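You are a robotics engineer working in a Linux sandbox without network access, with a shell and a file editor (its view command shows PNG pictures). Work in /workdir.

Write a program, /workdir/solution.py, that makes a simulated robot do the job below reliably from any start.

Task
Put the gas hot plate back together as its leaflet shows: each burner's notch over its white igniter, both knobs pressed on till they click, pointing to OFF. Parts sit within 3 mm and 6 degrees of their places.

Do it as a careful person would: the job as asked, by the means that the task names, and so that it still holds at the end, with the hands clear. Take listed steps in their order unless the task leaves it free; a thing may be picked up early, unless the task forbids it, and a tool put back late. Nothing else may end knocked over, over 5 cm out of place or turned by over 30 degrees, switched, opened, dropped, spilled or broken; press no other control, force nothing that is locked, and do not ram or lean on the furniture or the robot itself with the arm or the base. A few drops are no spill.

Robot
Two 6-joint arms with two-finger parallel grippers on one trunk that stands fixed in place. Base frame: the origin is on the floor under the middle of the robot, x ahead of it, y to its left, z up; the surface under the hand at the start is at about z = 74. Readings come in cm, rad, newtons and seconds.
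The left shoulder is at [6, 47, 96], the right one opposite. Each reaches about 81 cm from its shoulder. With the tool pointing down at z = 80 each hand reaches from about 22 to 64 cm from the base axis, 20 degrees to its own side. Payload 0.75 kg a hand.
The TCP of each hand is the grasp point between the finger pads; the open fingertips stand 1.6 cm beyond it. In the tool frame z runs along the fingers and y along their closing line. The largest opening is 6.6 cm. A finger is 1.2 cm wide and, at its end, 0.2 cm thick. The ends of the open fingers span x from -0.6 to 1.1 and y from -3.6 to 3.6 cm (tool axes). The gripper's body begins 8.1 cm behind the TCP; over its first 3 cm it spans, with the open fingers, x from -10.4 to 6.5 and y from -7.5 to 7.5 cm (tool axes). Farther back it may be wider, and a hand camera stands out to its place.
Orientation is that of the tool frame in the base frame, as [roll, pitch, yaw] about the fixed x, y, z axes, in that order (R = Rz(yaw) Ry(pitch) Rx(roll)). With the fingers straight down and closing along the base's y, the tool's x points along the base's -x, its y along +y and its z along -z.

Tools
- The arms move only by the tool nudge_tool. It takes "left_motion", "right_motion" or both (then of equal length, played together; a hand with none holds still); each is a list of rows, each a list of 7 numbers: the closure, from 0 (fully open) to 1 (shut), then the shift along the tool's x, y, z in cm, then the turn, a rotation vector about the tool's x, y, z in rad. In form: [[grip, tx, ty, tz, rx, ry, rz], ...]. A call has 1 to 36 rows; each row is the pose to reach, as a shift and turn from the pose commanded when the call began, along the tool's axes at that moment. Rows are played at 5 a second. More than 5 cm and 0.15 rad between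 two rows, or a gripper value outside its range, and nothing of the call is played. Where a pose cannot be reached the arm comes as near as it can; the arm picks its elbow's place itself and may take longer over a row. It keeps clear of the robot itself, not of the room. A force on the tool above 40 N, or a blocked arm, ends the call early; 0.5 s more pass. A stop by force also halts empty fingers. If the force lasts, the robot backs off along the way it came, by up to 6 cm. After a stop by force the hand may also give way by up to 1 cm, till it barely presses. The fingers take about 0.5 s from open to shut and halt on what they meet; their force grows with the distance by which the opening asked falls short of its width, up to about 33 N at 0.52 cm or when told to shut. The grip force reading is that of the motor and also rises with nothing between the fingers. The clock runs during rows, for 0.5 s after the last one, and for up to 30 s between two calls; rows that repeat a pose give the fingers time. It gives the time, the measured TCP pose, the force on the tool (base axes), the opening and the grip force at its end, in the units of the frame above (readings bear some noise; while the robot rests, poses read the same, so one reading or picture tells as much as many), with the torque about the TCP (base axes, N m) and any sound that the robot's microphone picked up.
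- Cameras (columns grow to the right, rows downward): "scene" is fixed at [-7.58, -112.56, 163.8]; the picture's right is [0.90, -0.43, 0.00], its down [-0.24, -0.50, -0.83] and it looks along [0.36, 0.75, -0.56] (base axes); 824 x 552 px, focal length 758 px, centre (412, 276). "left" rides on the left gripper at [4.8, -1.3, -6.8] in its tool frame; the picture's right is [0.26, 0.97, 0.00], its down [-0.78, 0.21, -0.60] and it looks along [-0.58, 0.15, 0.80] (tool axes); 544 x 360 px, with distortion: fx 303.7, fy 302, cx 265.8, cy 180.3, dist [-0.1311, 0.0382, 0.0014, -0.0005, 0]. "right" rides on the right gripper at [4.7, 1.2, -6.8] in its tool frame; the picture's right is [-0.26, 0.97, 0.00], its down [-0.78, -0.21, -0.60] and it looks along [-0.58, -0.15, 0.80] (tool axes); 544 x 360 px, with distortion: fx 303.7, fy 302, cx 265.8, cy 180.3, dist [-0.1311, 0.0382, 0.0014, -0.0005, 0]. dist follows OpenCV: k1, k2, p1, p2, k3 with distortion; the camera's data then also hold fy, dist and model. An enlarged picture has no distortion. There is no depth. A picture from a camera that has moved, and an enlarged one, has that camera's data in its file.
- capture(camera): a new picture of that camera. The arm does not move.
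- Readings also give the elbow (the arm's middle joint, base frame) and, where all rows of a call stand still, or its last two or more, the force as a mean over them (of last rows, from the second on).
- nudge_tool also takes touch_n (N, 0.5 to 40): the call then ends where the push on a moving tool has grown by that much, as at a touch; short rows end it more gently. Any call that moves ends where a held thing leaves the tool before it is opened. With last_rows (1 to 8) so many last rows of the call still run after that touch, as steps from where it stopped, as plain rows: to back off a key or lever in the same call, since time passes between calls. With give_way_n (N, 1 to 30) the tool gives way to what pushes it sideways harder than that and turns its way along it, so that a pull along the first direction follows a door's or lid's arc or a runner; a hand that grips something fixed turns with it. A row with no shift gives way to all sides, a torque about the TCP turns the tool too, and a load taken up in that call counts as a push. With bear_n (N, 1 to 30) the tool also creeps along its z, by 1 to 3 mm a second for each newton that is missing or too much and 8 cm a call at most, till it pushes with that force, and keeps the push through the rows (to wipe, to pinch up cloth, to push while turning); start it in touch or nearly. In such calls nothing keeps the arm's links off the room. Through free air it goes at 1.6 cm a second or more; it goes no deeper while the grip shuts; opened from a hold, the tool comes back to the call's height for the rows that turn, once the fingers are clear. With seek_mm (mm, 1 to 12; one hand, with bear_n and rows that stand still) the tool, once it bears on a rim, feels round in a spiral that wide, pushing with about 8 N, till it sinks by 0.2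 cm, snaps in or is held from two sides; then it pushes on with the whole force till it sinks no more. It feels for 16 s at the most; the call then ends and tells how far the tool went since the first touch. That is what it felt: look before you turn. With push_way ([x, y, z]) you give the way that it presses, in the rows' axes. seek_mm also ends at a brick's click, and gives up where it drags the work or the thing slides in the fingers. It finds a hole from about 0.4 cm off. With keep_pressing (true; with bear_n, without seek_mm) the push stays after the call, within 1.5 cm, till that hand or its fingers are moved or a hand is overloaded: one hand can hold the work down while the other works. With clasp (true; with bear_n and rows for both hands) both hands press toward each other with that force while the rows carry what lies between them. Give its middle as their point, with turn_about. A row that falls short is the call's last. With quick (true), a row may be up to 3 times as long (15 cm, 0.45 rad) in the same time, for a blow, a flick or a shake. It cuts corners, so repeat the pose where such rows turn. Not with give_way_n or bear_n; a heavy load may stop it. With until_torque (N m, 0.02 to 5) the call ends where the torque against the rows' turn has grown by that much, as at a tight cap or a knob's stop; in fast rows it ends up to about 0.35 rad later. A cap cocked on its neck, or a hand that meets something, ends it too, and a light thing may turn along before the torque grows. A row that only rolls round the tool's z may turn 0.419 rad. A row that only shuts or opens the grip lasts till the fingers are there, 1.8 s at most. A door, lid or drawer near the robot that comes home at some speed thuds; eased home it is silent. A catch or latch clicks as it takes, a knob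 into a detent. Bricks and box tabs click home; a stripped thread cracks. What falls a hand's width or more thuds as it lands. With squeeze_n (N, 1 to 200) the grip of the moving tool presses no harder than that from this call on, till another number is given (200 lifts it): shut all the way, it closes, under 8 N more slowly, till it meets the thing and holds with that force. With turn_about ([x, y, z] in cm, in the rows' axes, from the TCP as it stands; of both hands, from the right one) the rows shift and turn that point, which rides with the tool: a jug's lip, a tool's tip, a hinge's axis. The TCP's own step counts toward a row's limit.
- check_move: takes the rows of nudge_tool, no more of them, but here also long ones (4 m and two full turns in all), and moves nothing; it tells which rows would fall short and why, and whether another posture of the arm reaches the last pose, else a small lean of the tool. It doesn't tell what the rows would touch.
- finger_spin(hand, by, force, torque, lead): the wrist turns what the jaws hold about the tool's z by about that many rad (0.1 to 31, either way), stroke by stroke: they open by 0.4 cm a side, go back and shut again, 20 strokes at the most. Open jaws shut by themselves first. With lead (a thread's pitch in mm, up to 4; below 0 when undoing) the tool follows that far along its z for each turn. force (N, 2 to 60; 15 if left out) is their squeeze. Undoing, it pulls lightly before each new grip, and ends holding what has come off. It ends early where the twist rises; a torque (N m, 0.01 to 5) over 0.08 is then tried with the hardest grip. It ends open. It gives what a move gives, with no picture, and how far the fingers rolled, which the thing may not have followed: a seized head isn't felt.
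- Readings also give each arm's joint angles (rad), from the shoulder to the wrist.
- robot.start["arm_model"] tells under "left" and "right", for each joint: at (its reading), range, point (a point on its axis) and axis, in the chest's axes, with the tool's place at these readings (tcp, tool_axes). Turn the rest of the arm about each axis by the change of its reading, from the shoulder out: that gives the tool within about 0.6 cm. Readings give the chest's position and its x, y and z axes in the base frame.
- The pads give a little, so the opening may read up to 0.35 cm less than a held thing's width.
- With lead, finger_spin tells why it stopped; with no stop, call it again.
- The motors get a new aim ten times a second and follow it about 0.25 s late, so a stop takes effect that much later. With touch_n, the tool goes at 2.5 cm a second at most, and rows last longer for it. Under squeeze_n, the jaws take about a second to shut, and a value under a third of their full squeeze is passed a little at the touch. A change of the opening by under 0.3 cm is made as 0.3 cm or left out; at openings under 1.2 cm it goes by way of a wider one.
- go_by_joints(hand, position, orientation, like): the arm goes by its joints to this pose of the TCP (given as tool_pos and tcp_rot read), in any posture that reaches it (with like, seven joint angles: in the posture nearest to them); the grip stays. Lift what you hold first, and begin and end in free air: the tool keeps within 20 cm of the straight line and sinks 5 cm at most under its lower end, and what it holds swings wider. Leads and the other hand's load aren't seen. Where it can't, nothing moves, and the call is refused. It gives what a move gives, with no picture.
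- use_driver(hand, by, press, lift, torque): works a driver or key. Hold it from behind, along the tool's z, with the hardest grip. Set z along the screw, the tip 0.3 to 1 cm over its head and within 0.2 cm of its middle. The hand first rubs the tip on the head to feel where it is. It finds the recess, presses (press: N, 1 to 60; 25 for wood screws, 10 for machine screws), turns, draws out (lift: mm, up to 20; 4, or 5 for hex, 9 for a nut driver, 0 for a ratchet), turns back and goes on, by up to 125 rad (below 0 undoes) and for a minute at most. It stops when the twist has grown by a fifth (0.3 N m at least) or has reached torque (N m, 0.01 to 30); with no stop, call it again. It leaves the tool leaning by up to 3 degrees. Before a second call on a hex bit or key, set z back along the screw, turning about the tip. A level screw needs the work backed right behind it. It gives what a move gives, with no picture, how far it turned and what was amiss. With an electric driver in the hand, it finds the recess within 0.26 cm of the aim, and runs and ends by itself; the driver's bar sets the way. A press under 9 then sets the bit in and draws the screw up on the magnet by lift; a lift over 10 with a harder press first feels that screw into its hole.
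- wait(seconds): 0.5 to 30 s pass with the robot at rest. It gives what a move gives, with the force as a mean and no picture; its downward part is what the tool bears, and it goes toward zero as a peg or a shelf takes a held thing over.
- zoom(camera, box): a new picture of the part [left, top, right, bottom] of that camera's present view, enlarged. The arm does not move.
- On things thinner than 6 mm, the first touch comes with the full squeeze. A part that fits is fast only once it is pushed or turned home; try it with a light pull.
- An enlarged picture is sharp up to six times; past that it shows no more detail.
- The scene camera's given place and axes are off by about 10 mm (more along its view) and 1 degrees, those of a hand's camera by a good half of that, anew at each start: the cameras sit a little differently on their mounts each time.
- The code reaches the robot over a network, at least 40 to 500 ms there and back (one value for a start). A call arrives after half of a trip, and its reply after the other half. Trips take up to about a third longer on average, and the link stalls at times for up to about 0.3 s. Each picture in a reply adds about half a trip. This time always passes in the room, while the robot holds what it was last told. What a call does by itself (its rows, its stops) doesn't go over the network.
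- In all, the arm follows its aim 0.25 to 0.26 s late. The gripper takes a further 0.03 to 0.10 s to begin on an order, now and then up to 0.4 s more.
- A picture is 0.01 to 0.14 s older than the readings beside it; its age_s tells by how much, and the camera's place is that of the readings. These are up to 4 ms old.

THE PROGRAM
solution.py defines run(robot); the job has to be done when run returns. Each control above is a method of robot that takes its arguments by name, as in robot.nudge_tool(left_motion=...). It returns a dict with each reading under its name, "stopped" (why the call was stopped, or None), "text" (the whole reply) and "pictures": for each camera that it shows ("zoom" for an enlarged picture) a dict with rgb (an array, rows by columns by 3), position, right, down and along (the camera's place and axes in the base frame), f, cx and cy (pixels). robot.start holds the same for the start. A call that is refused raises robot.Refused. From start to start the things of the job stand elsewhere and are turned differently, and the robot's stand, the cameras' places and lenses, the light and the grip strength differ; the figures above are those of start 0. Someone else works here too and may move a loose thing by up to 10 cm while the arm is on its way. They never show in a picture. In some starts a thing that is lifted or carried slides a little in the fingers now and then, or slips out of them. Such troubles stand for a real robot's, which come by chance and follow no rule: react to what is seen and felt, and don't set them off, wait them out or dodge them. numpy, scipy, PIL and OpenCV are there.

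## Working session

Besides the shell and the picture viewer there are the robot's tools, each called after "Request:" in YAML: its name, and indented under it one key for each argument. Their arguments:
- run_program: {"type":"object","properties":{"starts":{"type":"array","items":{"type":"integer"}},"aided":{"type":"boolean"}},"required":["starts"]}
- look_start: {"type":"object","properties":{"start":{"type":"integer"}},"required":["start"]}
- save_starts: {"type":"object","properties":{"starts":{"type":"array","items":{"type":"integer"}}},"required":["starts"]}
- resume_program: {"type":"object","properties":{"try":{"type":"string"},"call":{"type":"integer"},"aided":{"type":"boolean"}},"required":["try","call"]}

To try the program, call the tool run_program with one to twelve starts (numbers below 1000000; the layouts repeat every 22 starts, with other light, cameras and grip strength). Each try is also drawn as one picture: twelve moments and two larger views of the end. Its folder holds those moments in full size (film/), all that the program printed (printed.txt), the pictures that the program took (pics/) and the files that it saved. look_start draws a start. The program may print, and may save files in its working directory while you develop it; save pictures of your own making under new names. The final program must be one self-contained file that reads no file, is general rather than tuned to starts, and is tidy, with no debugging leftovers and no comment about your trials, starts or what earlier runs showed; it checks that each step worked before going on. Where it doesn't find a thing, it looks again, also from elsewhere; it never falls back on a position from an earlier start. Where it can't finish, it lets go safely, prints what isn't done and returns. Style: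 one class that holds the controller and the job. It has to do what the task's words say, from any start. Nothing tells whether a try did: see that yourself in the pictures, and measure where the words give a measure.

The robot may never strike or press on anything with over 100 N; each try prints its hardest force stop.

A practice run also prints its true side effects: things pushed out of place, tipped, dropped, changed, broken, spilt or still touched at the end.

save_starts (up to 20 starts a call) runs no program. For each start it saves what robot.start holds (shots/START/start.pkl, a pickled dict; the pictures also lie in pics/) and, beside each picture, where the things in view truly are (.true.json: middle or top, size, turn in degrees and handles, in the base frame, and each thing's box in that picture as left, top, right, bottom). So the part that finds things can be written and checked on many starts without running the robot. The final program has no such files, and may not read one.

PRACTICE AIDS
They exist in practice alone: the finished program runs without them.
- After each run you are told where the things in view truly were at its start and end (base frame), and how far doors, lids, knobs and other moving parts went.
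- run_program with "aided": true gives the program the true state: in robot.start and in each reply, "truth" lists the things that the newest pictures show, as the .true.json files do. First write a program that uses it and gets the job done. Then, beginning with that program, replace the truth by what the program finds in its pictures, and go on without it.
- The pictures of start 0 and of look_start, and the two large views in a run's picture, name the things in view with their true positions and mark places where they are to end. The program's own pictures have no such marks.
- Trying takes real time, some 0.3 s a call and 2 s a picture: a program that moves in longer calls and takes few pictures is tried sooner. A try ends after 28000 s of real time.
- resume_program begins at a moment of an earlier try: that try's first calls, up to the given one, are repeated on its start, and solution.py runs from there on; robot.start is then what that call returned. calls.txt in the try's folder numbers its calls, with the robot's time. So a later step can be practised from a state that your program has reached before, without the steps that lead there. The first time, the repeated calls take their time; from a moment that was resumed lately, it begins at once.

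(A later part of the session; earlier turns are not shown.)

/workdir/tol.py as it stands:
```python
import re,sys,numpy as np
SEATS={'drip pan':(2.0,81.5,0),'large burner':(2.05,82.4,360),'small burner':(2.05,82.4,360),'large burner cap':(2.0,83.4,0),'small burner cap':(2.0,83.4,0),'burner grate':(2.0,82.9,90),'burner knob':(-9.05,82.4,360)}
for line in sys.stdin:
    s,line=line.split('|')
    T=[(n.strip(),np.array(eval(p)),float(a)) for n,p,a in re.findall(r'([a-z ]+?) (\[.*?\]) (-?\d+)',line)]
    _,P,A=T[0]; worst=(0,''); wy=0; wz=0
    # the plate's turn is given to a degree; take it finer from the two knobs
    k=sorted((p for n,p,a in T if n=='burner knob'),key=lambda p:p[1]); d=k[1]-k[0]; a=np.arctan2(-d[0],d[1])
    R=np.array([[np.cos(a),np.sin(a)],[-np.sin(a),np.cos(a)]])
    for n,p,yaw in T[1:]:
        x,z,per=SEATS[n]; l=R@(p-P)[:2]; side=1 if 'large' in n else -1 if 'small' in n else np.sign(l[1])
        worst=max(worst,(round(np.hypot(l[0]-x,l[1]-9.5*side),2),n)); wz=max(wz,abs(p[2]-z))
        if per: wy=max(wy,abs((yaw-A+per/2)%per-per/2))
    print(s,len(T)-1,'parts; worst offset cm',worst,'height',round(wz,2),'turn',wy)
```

View /workdir/runs/059_start155/film.png

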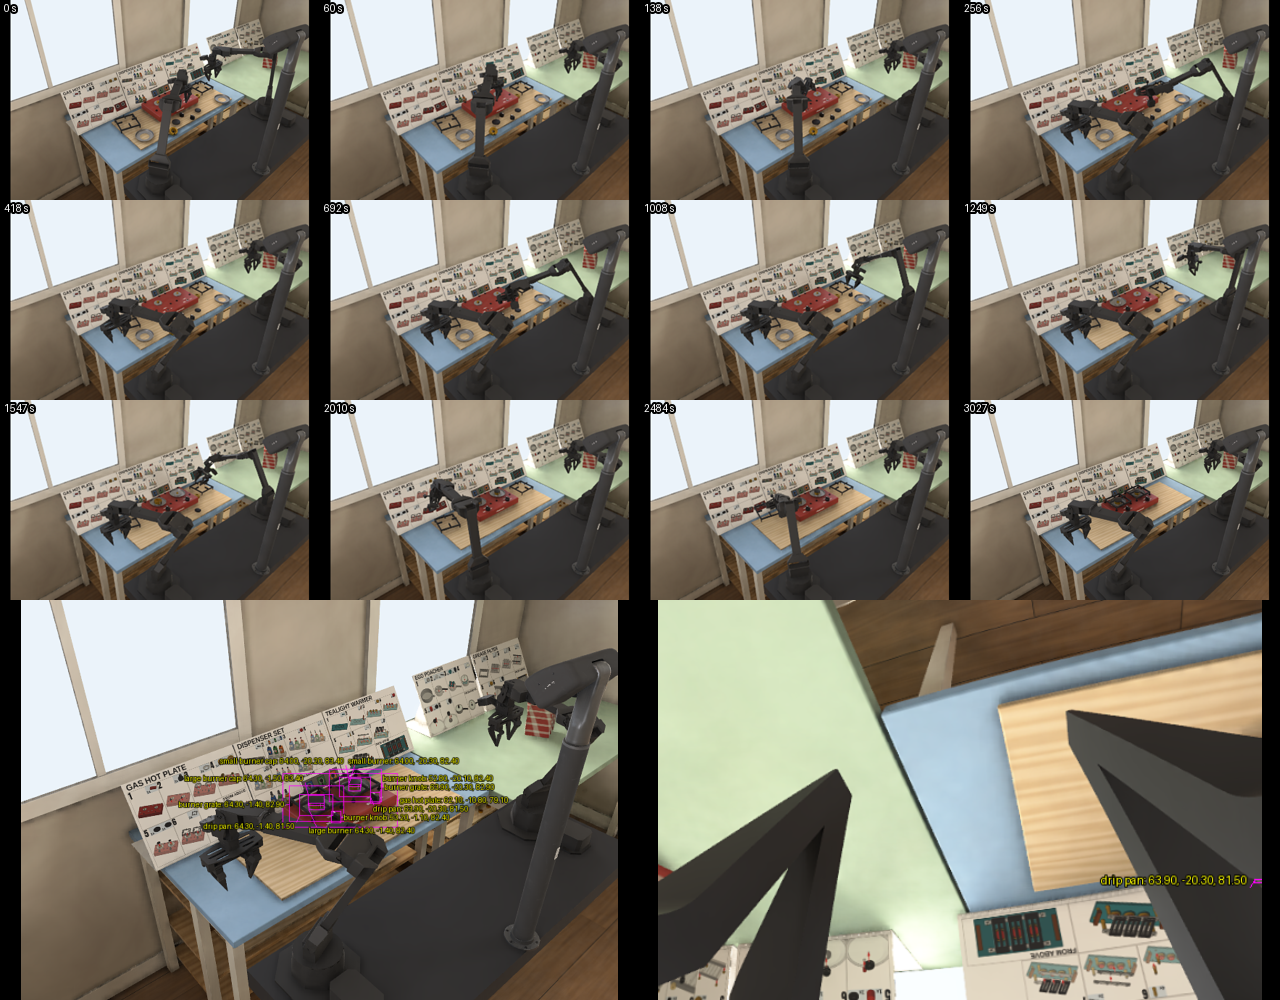

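Request:
run_program:
  starts: [159,160,161,162,163,164,165,166,167,168]
  aided: false

```text
start 159: the program ran to its end; ended at 2369 s after 832 calls; force stops 0; side effects: none; picture: runs/060_start159/film.png
truly, at the start (base frame, cm): gas hot plate middle [52.6, 1.1, 79.1], turned -89.0 degrees; drip pan middle [32.3, 36.9, 75.9], turned 123.0 degrees; large burner middle [34.5, 18.9, 76.2], turned -14.0 degrees; large burner cap middle [34.2, 10.9, 75.8], turned -89.0 degrees; burner grate middle [55.3, 34.8, 77.3], turned -116.0 degrees; drip pan middle [32.8, -33.9, 75.9], turned -121.0 degrees; small burner middle [31.5, -18.1, 76.2], turned 59.0 degrees; small burner cap middle [31.3, -10.3, 75.8], turned -16.0 degrees; burner grate middle [55.9, -39.2, 76.7], turned 15.0 degrees; burner knob middle [33.2, 3.8, 76.5], turned 7.0 degrees; burner knob middle [34.3, -3.5, 76.5], turned -19.0 degrees; hot plate board middle [46.3, 1.1, 74.6], turned -89.0 degrees
truly, at the end (base frame, cm): gas hot plate middle [52.6, 1.1, 79.1], turned -89.0 degrees; drip pan middle [54.4, 10.6, 81.5], turned -78.0 degrees; large burner middle [54.4, 10.7, 82.4], turned -89.0 degrees; large burner cap middle [54.4, 10.7, 83.4], turned -136.0 degrees; burner grate middle [54.5, 10.6, 82.9], turned -179.0 degrees; drip pan middle [54.7, -8.2, 81.5], turned 95.0 degrees; small burner middle [54.7, -8.3, 82.4], turned -89.0 degrees; small burner cap middle [54.7, -8.4, 83.4], turned 60.0 degrees; burner grate middle [54.7, -8.3, 82.9], turned 1.0 degrees; burner knob middle [43.4, 10.5, 82.4], turned -89.0 degrees; burner knob middle [43.6, -8.5, 82.4], turned -90.0 degrees
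Trying again: the drip pan is no longer where it lay.
Trying again: the left arm stopped: stopped in row 10 (left hand): the held thing left the tool; the commanded pose is now the measured one.
The hot plate is together.

start 160: the program ran to its end; ended at 2303 s after 769 calls; force stops 0; side effects: none; picture: runs/060_start160/film.png
truly, at the start (base frame, cm): gas hot plate middle [63.0, -3.9, 79.1], turned -91.0 degrees; drip pan middle [46.6, 36.9, 75.9], turned -132.0 degrees; large burner middle [51.6, 20.6, 76.2], turned -93.0 degrees; large burner cap middle [42.4, 17.8, 75.8], turned -63.0 degrees; burner grate middle [68.1, 30.2, 77.3], turned 86.0 degrees; drip pan middle [45.4, -34.9, 75.9], turned 179.0 degrees; small burner middle [39.2, -23.9, 76.2], turned 126.0 degrees; small burner cap middle [44.5, -15.1, 75.8], turned -91.0 degrees; burner grate middle [65.9, -37.3, 77.3], turned 74.0 degrees; burner knob middle [37.8, 0.2, 76.0], turned 77.0 degrees; burner knob middle [39.4, -9.1, 76.5], turned 142.0 degrees; hot plate board middle [56.7, -3.8, 74.6], turned -91.0 degrees
truly, at the end (base frame, cm): gas hot plate middle [63.0, -3.9, 79.1], turned -91.0 degrees; drip pan middle [65.0, 5.6, 81.5], turned -42.0 degrees; large burner middle [65.0, 5.5, 82.4], turned -92.0 degrees; large burner cap middle [65.0, 5.5, 83.4], turned 10.0 degrees; burner grate middle [65.0, 5.7, 82.9], turned 90.0 degrees; drip pan middle [64.8, -13.4, 81.5], turned 72.0 degrees; small burner middle [64.8, -13.4, 82.4], turned -91.0 degrees; small burner cap middle [64.8, -13.4, 83.4], turned -30.0 degrees; burner grate middle [64.8, -13.3, 82.9], turned 89.0 degrees; burner knob middle [54.0, 5.7, 82.4], turned -90.0 degrees;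 burner knob middle [53.8, -13.3, 82.4], turned -91.0 degrees
Trying again: the small burner is no longer where it lay.
The hot plate is together.

start 161: the program ran to its end; ended at 2310 s after 832 calls; force stops 0; side effects: none; picture: runs/060_start161/film.png
truly, at the start (base frame, cm): gas hot plate middle [52.9, -2.0, 79.1], turned 88.0 degrees; drip pan middle [36.0, 36.4, 75.9], turned 100.0 degrees; large burner middle [33.9, 20.1, 76.2], turned -130.0 degrees; large burner cap middle [33.8, 11.1, 75.8], turned -90.0 degrees; burner grate middle [52.3, 40.5, 76.7], turned -173.0 degrees; drip pan middle [40.0, -31.1, 75.9], turned -110.0 degrees; small burner middle [33.7, -17.9, 76.2], turned -50.0 degrees; small burner cap middle [33.7, -10.3, 75.8], turned -90.0 degrees; burner grate middle [57.3, -34.5, 77.3], turned 80.0 degrees; burner knob middle [27.0, 9.6, 76.0], turned 25.0 degrees; burner knob middle [31.3, -4.5, 76.5], turned 23.0 degrees; hot plate board middle [45.8, 1.0, 74.6], turned -90.0 degrees
truly, at the end (base frame, cm): gas hot plate middle [52.9, -2.0, 79.1], turned 88.0 degrees; drip pan middle [51.2, 7.6, 81.5], turned -63.0 degrees; large burner middle [50.5, -11.5, 82.4], turned 88.0 degrees; large burner cap middle [50.6, -11.4, 83.4], turned -92.0 degrees; burner grate middle [51.2, 7.4, 82.9], turned -92.0 degrees; drip pan middle [50.6, -11.4, 81.5], turned 107.0 degrees; small burner middle [51.2, 7.5, 82.4], turned 89.0 degrees; small burner cap middle [51.2, 7.4, 83.4], turned -62.0 degrees; burner grate middle [50.5, -11.4, 82.9], turned 178.0 degrees; burner knob middle [62.3, 7.2, 82.4], turned 88.0 degrees; burner knob middle [61.7, -11.8, 82.4], turned 87.0 degrees
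The hot plate is together.

start 162: the program ran to its end; ended at 2344 s after 752 calls; force stops 0; side effects: none; picture: runs/060_start162/film.png
truly, at the start (base frame, cm): gas hot plate middle [53.8, -7.0, 79.1], turned -90.0 degrees; drip pan middle [38.2, 31.3, 75.9], turned -76.0 degrees; large burner middle [32.8, 12.2, 76.2], turned 99.0 degrees; large burner cap middle [35.5, 3.1, 75.8], turned -90.0 degrees; burner grate middle [56.1, 23.9, 77.3], turned -90.0 degrees; drip pan middle [34.9, -44.0, 75.9], turned -180.0 degrees; small burner middle [42.3, -34.1, 76.2], turned 101.0 degrees; small burner cap middle [31.4, -26.9, 75.8], turned -111.0 degrees; burner grate middle [56.9, -47.1, 76.7], turned -17.0 degrees; burner knob middle [44.3, 18.7, 76.5], turned 88.0 degrees; burner knob middle [32.8, -12.8, 76.5], turned -179.0 degrees; hot plate board middle [47.5, -7.0, 74.6], turned -90.0 degrees
truly, at the end (base frame, cm): gas hot plate middle [53.8, -7.0, 79.1], turned -90.0 degrees; drip pan middle [55.7, 2.5, 81.5], turned 97.0 degrees; large burner middle [55.8, 2.4, 82.4], turned -91.0 degrees; large burner cap middle [55.8, 2.3, 83.4], turned -150.0 degrees; burner grate middle [55.7, 2.5, 82.9], turned -90.0 degrees; drip pan middle [55.7, -16.5, 81.5], turned 73.0 degrees; small burner middle [55.7, -16.6, 82.4], turned -91.0 degrees; small burner cap middle [55.7, -16.6, 83.4], turned -7.0 degrees; burner grate middle [55.7, -16.6, 82.9], turned 89.0 degrees; burner knob middle [44.7, 2.5, 82.4], turned -90.0 degrees; burner knob middle [44.6, -16.5, 82.4], turned -90.0 degrees
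The hot plate is together.

start 163: the program ran to its end; ended at 2462 s after 845 calls; force stops 0; side effects: none; picture: runs/060_start163/film.png
truly, at the start (base frame, cm): gas hot plate middle [52.0, -4.8, 79.1], turned -90.0 degrees; drip pan middle [33.0, 35.6, 75.9], turned -146.0 degrees; large burner middle [59.3, 20.6, 76.2], turned -19.0 degrees; large burner cap middle [28.7, 5.7, 75.8], turned -10.0 degrees; burner grate middle [54.3, 35.3, 76.7], turned -11.0 degrees; drip pan middle [37.6, -41.9, 75.9], turned -109.0 degrees; small burner middle [34.2, -4.8, 76.2], turned 24.0 degrees; small burner cap middle [27.5, -26.3, 75.5], turned -106.0 degrees; burner grate middle [54.1, -35.8, 77.3], turned -90.0 degrees; burner knob middle [26.9, -4.8, 76.0], turned 179.0 degrees; burner knob middle [26.8, 17.2, 76.0], turned -112.0 degrees; hot plate board middle [45.7, -4.8, 74.6], turned -90.0 degrees
truly, at the end (base frame, cm): gas hot plate middle [52.0, -4.8, 79.1], turned -90.0 degrees; drip pan middle [53.9, 4.7, 81.5], turned 42.0 degrees; large burner middle [54.0, 4.6, 82.4], turned -91.0 degrees; large burner cap middle [54.0, 4.6, 83.4], turned 95.0 degrees; burner grate middle [53.9, 4.7, 82.9], turned -90.0 degrees; drip pan middle [54.0, -14.3, 81.5], turned 165.0 degrees; small burner middle [53.9, -14.3, 82.4], turned -89.0 degrees; small burner cap middle [53.9, -14.2, 83.4], turned 102.0 degrees; burner grate middle [54.0, -14.4, 82.9], turned 0.0 degrees; burner knob middle [42.9, 4.7, 82.4], turned -90.0 degrees; burner knob middle [42.9, -14.3, 82.4], turned -88.0 degrees
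The hot plate is together.

start 164: the program ran to its end; ended at 2403 s after 802 calls; force stops 0; side effects: none; picture: runs/060_start164/film.png
truly, at the start (base frame, cm): gas hot plate middle [56.8, 3.0, 79.1], turned -90.0 degrees; drip pan middle [36.4, 40.8, 75.9], turned 169.0 degrees; large burner middle [45.6, 28.9, 76.2], turned -75.0 degrees; large burner cap middle [35.9, 11.3, 75.8], turned 20.0 degrees; burner grate middle [61.9, 39.6, 77.3], turned -84.0 degrees; drip pan middle [36.0, -32.1, 75.9], turned -118.0 degrees; small burner middle [56.6, -22.1, 76.2], turned -75.0 degrees; small burner cap middle [34.0, -3.8, 75.8], turned 60.0 degrees; burner grate middle [62.0, -36.7, 76.7], turned -19.0 degrees; burner knob middle [35.5, 3.9, 76.5], turned 84.0 degrees; burner knob middle [31.6, -16.7, 76.0], turned -125.0 degrees; hot plate board middle [50.5, 3.0, 74.6], turned -90.0 degrees
truly, at the end (base frame, cm): gas hot plate middle [56.8, 3.0, 79.1], turned -90.0 degrees; drip pan middle [58.7, 12.5, 81.5], turned -55.0 degrees; large burner middle [58.8, 12.4, 82.4], turned -90.0 degrees; large burner cap middle [58.8, 12.4, 83.4], turned -42.0 degrees; burner grate middle [58.7, 12.5, 82.9], turned -90.0 degrees; drip pan middle [58.8, -6.4, 81.5], turned 84.0 degrees; small burner middle [58.8, -6.5, 82.4], turned -90.0 degrees; small burner cap middle [58.7, -6.5, 83.4], turned -1.0 degrees; burner grate middle [58.7, -6.6, 82.9], turned 0.0 degrees; burner knob middle [47.7, 12.5, 82.4], turned -90.0 degrees; burner knob middle [47.7, -6.5, 82.4], turned -89.0 degrees
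Trying again: the large burner is no longer where it lay.
The hot plate is together.

start 165: the program ran to its end; ended at 2640 s after 871 calls; force stops 0; side effects: none; picture: runs/060_start165/film.png
truly, at the start (base frame, cm): gas hot plate middle [56.5, -4.9, 79.1], turned -89.0 degrees; drip pan middle [36.7, 32.8, 75.9], turned -70.0 degrees; large burner middle [34.7, 13.2, 76.2], turned 33.0 degrees; large burner cap middle [38.1, 4.8, 75.8], turned -89.0 degrees; burner grate middle [58.3, 29.1, 77.3], turned -92.0 degrees; drip pan middle [40.6, -44.7, 75.9], turned -107.0 degrees; small burner middle [36.9, -25.8, 76.2], turned -85.0 degrees; small burner cap middle [40.9, -15.4, 75.8], turned -88.0 degrees; burner grate middle [63.1, -33.6, 76.7], turned 6.0 degrees; burner knob middle [31.3, 3.0, 76.0], turned 20.0 degrees; burner knob middle [31.5, -6.5, 76.0], turned 28.0 degrees; hot plate board middle [50.2, -5.0, 74.6], turned -89.0 degrees
truly, at the end (base frame, cm): gas hot plate middle [56.6, -4.9, 79.1], turned -89.0 degrees; drip pan middle [58.4, 4.7, 81.5], turned 99.0 degrees; large burner middle [58.4, 4.6, 82.4], turned -89.0 degrees; large burner cap middle [58.4, 4.6, 83.4], turned -133.0 degrees; burner grate middle [58.3, 4.7, 82.9], turned -89.0 degrees; drip pan middle [58.7, -14.4, 81.5], turned 71.0 degrees; small burner middle [58.8, -14.3, 82.4], turned -89.0 degrees; small burner cap middle [58.7, -14.3, 83.4], turned -57.0 degrees; burner grate middle [58.7, -14.4, 82.9], turned 1.0 degrees; burner knob middle [47.3, 4.4, 82.4], turned -87.0 degrees; burner knob middle [47.7, -14.6, 82.4], turned -89.0 degrees
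The hot plate is together.

start 166: the program ran to its end; ended at 2245 s after 800 calls; force stops 0; side effects: none; picture: runs/060_start166/film.png
truly, at the start (base frame, cm): gas hot plate middle [52.8, -8.3, 79.1], turned -89.0 degrees; drip pan middle [33.3, 32.0, 75.9], turned 46.0 degrees; large burner middle [34.2, 13.4, 76.2], turned 171.0 degrees; large burner cap middle [31.8, 0.2, 75.8], turned 86.0 degrees; burner grate middle [54.5, 28.2, 77.3], turned 98.0 degrees; drip pan middle [33.2, -44.1, 75.9], turned 149.0 degrees; small burner middle [30.4, -27.6, 76.2], turned -131.0 degrees; small burner cap middle [34.8, -20.2, 75.8], turned -89.0 degrees; burner grate middle [57.1, -36.8, 77.3], turned -92.0 degrees; burner knob middle [49.1, 14.7, 76.5], turned 83.0 degrees; burner knob middle [32.5, -9.2, 76.5], turned -65.0 degrees; hot plate board middle [46.5, -8.5, 74.6], turned -89.0 degrees
truly, at the end (base frame, cm): gas hot plate middle [52.8, -8.3, 79.1], turned -89.0 degrees; drip pan middle [54.6, 1.1, 81.5], turned -133.0 degrees; large burner middle [54.5, 1.2, 82.4], turned -89.0 degrees; large burner cap middle [54.5, 1.2, 83.4], turned 116.0 degrees; burner grate middle [54.5, 1.2, 82.9], turned -179.0 degrees; drip pan middle [54.9, -17.7, 81.5], turned 55.0 degrees; small burner middle [55.0, -17.8, 82.4], turned -88.0 degrees; small burner cap middle [55.0, -17.8, 83.4], turned -43.0 degrees; burner grate middle [54.9, -17.7, 82.9], turned 2.0 degrees; burner knob middle [43.9, -18.0, 82.4], turned -89.0 degrees; burner knob middle [43.5, 1.0, 82.4], turned -89.0 degrees
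The hot plate is together.

start 167: the program ran to its end; ended at 2088 s after 813 calls; force stops 0; side effects: none; picture: runs/060_start167/film.png
truly, at the start (base frame, cm): gas hot plate middle [58.1, -12.2, 79.1], turned -88.0 degrees; drip pan middle [41.6, 22.6, 75.9], turned 168.0 degrees; large burner middle [39.2, 6.2, 76.2], turned -128.0 degrees; large burner cap middle [35.9, -3.7, 75.8], turned 161.0 degrees; burner grate middle [60.1, 26.8, 76.7], turned 162.0 degrees; drip pan middle [39.0, -50.5, 75.9], turned -125.0 degrees; small burner middle [36.6, -31.2, 76.2], turned -95.0 degrees; small burner cap middle [39.9, -18.1, 75.8], turned 125.0 degrees; burner grate middle [61.3, -48.0, 77.3], turned -72.0 degrees; burner knob middle [33.0, -18.8, 75.9], turned 25.0 degrees; burner knob middle [43.1, -30.3, 76.5], turned 7.0 degrees; hot plate board middle [51.8, -12.4, 74.6], turned -88.0 degrees
truly, at the end (base frame, cm): gas hot plate middle [58.1, -12.2, 79.1], turned -88.0 degrees; drip pan middle [59.9, -2.7, 81.5], turned 55.0 degrees; large burner middle [59.8, -2.6, 82.4], turned -88.0 degrees; large burner cap middle [59.8, -2.7, 83.4], turned -166.0 degrees; burner grate middle [59.8, -2.6, 82.9], turned 92.0 degrees; drip pan middle [60.3, -21.6, 81.5], turned 123.0 degrees; small burner middle [60.5, -21.6, 82.4], turned -90.0 degrees; small burner cap middle [60.4, -21.5, 83.4], turned -23.0 degrees; burner grate middle [60.4, -21.5, 82.9], turned 2.0 degrees; burner knob middle [48.7, -3.0, 82.4], turned -88.0 degrees; burner knob middle [49.3, -21.9, 82.4], turned -88.0 degrees
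Trying again: the large cap is no longer where it lay.
The hot plate is together.

start 168: the program ran to its end; ended at 2199 s after 792 calls; force stops 0; side effects: none; picture: runs/060_start168/film.png
truly, at the start (base frame, cm): gas hot plate middle [57.6, -13.9, 79.1], turned -91.0 degrees; drip pan middle [38.6, 25.5, 75.9], turned 95.0 degrees; large burner middle [35.0, 6.9, 76.2], turned -71.0 degrees; large burner cap middle [39.5, -3.6, 75.8], turned -91.0 degrees; burner grate middle [60.2, 22.7, 77.3], turned -12.0 degrees; drip pan middle [40.5, -53.7, 75.9], turned -148.0 degrees; small burner middle [36.6, -37.2, 76.2], turned -145.0 degrees; small burner cap middle [40.7, -23.4, 75.8], turned 147.0 degrees; burner grate middle [59.8, -48.6, 77.3], turned 55.0 degrees; burner knob middle [35.6, -12.0, 76.5], turned -138.0 degrees; burner knob middle [44.3, -41.9, 76.5], turned 74.0 degrees; hot plate board middle [51.3, -13.8, 74.6], turned -91.0 degrees
truly, at the end (base frame, cm): gas hot plate middle [57.6, -13.9, 79.1], turned -91.0 degrees; drip pan middle [59.7, -4.4, 81.5], turned -179.0 degrees; large burner middle [59.8, -4.5, 82.4], turned -90.0 degrees; large burner cap middle [59.7, -4.4, 83.4], turned -62.0 degrees; burner grate middle [59.8, -4.5, 82.9], turned -1.0 degrees; drip pan middle [59.4, -23.4, 81.5], turned 115.0 degrees; small burner middle [59.4, -23.4, 82.4], turned -91.0 degrees; small burner cap middle [59.3, -23.4, 83.4], turned 161.0 degrees; burner grate middle [59.5, -23.4, 82.9], turned 89.0 degrees; burner knob middle [48.7, -4.3, 82.4], turned -91.0 degrees; burner knob middle [48.4, -23.3, 82.4], turned -90.0 degrees
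The hot plate is together.
```

```bash
cd /workdir && sed -i 's/k=sorted((p for n,p,a in T if n==.burner knob.),key=lambda p:p\[1\])/k=sorted((p for n,p,a in T if n=="burner knob"),key=lambda p:p[1]*(1 if A<0 else -1))/' tol.py && python tol.py <<'EOF'
159|plate [52.6,1.1,79.1] -89; drip pan [54.4,10.6,81.5] -78; large burner [54.4,10.7,82.4] -89; large burner cap [54.4,10.7,83.4] -136; burner grate [54.5,10.6,82.9] -179; drip pan [54.7,-8.2,81.5] 95; small burner [54.7,-8.3,82.4] -89; small burner cap [54.7,-8.4,83.4] 60; burner grate [54.7,-8.3,82.9] 1; burner knob [43.4,10.5,82.4] -89; burner knob [43.6,-8.5,82.4] -90
160|plate [63.0,-3.9,79.1] -91; drip pan [65.0,5.6,81.5] -42; large burner [65.0,5.5,82.4] -92; large burner cap [65.0,5.5,83.4] 10; burner grate [65.0,5.7,82.9] 90; drip pan [64.8,-13.4,81.5] 72; small burner [64.8,-13.4,82.4] -91; small burner cap [64.8,-13.4,83.4] -30; burner grate [64.8,-13.3,82.9] 89; burner knob [54.0,5.7,82.4] -90; burner knob [53.8,-13.3,82.4] -91
161|plate [52.9,-2.0,79.1] 88; drip pan [51.2,7.6,81.5] -63; large burner [50.5,-11.5,82.4] 88; large burner cap [50.6,-11.4,83.4] -92; burner grate [51.2,7.4,82.9] -92; drip pan [50.6,-11.4,81.5] 107; small burner [51.2,7.5,82.4] 89; small burner cap [51.2,7.4,83.4] -62; burner grate [50.5,-11.4,82.9] 178; burner knob [62.3,7.2,82.4] 88; burner knob [61.7,-11.8,82.4] 87
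162|plate [53.8,-7.0,79.1] -90; drip pan [55.7,2.5,81.5] 97; large burner [55.8,2.4,82.4] -91; large burner cap [55.8,2.3,83.4] -150; burner grate [55.7,2.5,82.9] -90; drip pan [55.7,-16.5,81.5] 73; small burner [55.7,-16.6,82.4] -91; small burner cap [55.7,-16.6,83.4] -7; burner grate [55.7,-16.6,82.9] 89; burner knob [44.7,2.5,82.4] -90; burner knob [44.6,-16.5,82.4] -90
163|plate [52.0,-4.8,79.1] -90; drip pan [53.9,4.7,81.5] 42; large burner [54.0,4.6,82.4] -91; large burner cap [54.0,4.6,83.4] 95; burner grate [53.9,4.7,82.9] -90; drip pan [54.0,-14.3,81.5] 165; small burner [53.9,-14.3,82.4] -89; small burner cap [53.9,-14.2,83.4] 102; burner grate [54.0,-14.4,82.9] 0; burner knob [42.9,4.7,82.4] -90; burner knob [42.9,-14.3,82.4] -88
164|plate [56.8,3.0,79.1] -90; drip pan [58.7,12.5,81.5] -55; large burner [58.8,12.4,82.4] -90; large burner cap [58.8,12.4,83.4] -42; burner grate [58.7,12.5,82.9] -90; drip pan [58.8,-6.4,81.5] 84; small burner [58.8,-6.5,82.4] -90; small burner cap [58.7,-6.5,83.4] -1; burner grate [58.7,-6.6,82.9] 0; burner knob [47.7,12.5,82.4] -90; burner knob [47.7,-6.5,82.4] -89
165|plate [56.6,-4.9,79.1] -89; drip pan [58.4,4.7,81.5] 99; large burner [58.4,4.6,82.4] -89; large burner cap [58.4,4.6,83.4] -133; burner grate [58.3,4.7,82.9] -89; drip pan [58.7,-14.4,81.5] 71; small burner [58.8,-14.3,82.4] -89; small burner cap [58.7,-14.3,83.4] -57; burner grate [58.7,-14.4,82.9] 1; burner knob [47.3,4.4,82.4] -87; burner knob [47.7,-14.6,82.4] -89
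166|plate [52.8,-8.3,79.1] -89; drip pan [54.6,1.1,81.5] -133; large burner [54.5,1.2,82.4] -89; large burner cap [54.5,1.2,83.4] 116; burner grate [54.5,1.2,82.9] -179; drip pan [54.9,-17.7,81.5] 55; small burner [55.0,-17.8,82.4] -88; small burner cap [55.0,-17.8,83.4] -43; burner grate [54.9,-17.7,82.9] 2; burner knob [43.9,-18.0,82.4] -89; burner knob [43.5,1.0,82.4] -89
167|plate [58.1,-12.2,79.1] -88; drip pan [59.9,-2.7,81.5] 55; large burner [59.8,-2.6,82.4] -88; large burner cap [59.8,-2.7,83.4] -166; burner grate [59.8,-2.6,82.9] 92; drip pan [60.3,-21.6,81.5] 123; small burner [60.5,-21.6,82.4] -90; small burner cap [60.4,-21.5,83.4] -23; burner grate [60.4,-21.5,82.9] 2; burner knob [48.7,-3.0,82.4] -88; burner knob [49.3,-21.9,82.4] -88
168|plate [57.6,-13.9,79.1] -91; drip pan [59.7,-4.4,81.5] -179; large burner [59.8,-4.5,82.4] -90; large burner cap [59.7,-4.4,83.4] -62; burner grate [59.8,-4.5,82.9] -1; drip pan [59.4,-23.4,81.5] 115; small burner [59.4,-23.4,82.4] -91; small burner cap [59.3,-23.4,83.4] 161; burner grate [59.5,-23.4,82.9] 89; burner knob [48.7,-4.3,82.4] -91; burner knob [48.4,-23.3,82.4] -90
EOF
cmp solution.py final_059.py && cmp solution.py runs/060_start168/solution.py && echo same; grep -c "" solution.py; grep -h "Trying" runs/059_*/printed.txt runs/060_*/printed.txt | cut -c1-110 | sort | uniq -c; grep -il "thud" runs/059_*/calls.txt runs/060_*/calls.txt; grep -c "left the tool" runs/059_*/calls.txt runs/060_*/calls.txt | grep -v ":0"
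```

```text
159 10 parts; worst offset cm (np.float64(0.18), 'drip pan') height 0 turn 1.0
160 10 parts; worst offset cm (np.float64(0.17), 'large burner') height 0 turn 1.0
161 10 parts; worst offset cm (np.float64(0.16), 'small burner cap') height 0 turn 1.0
162 10 parts; worst offset cm (np.float64(0.2), 'large burner cap') height 0 turn 1.0
163 10 parts; worst offset cm (np.float64(0.15), 'small burner') height 0 turn 2.0
164 10 parts; worst offset cm (np.float64(0.14), 'burner grate') height 0 turn 1.0
165 10 parts; worst offset cm (np.float64(0.12), 'burner grate') height 0 turn 2.0
166 10 parts; worst offset cm (np.float64(0.16), 'large burner') height 0 turn 1.0
167 10 parts; worst offset cm (np.float64(0.13), 'small burner cap') height 0 turn 2.0
168 10 parts; worst offset cm (np.float64(0.15), 'small burner cap') height 0 turn 1.0
same
1798
      1 Trying again: the drip pan is no longer where it lay.
      1 Trying again: the knob is no longer where it lay.
      2 Trying again: the large burner is no longer where it lay.
      1 Trying again: the large cap is no longer where it lay.
      1 Trying again: the left arm stopped: stopped in row 10 (left hand): the held thing left the tool; the commanded
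      1 Trying again: the left arm stopped: stopped in row 2 (left hand): the held thing left the tool; the commanded 
      1 Trying again: the left arm stopped: stopped in row 3 (left hand): the held thing left the tool; the commanded 
      1 Trying again: the left arm stopped: stopped in row 6 (left hand): the held thing left the tool; the commanded 
      1 Trying again: the small burner is no longer where it lay.
```

View /workdir/runs/060_start161/film.png

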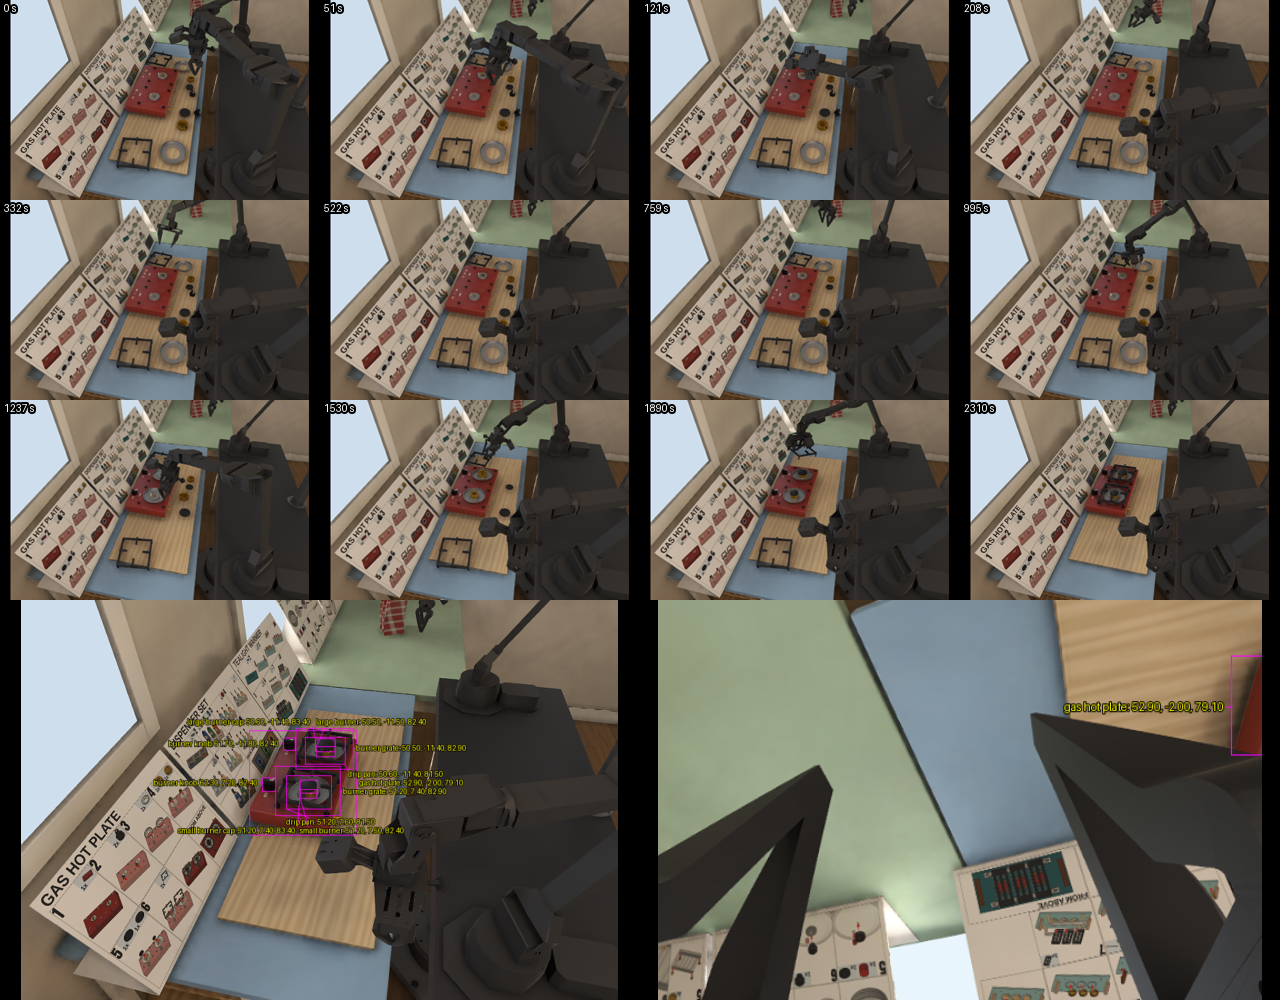

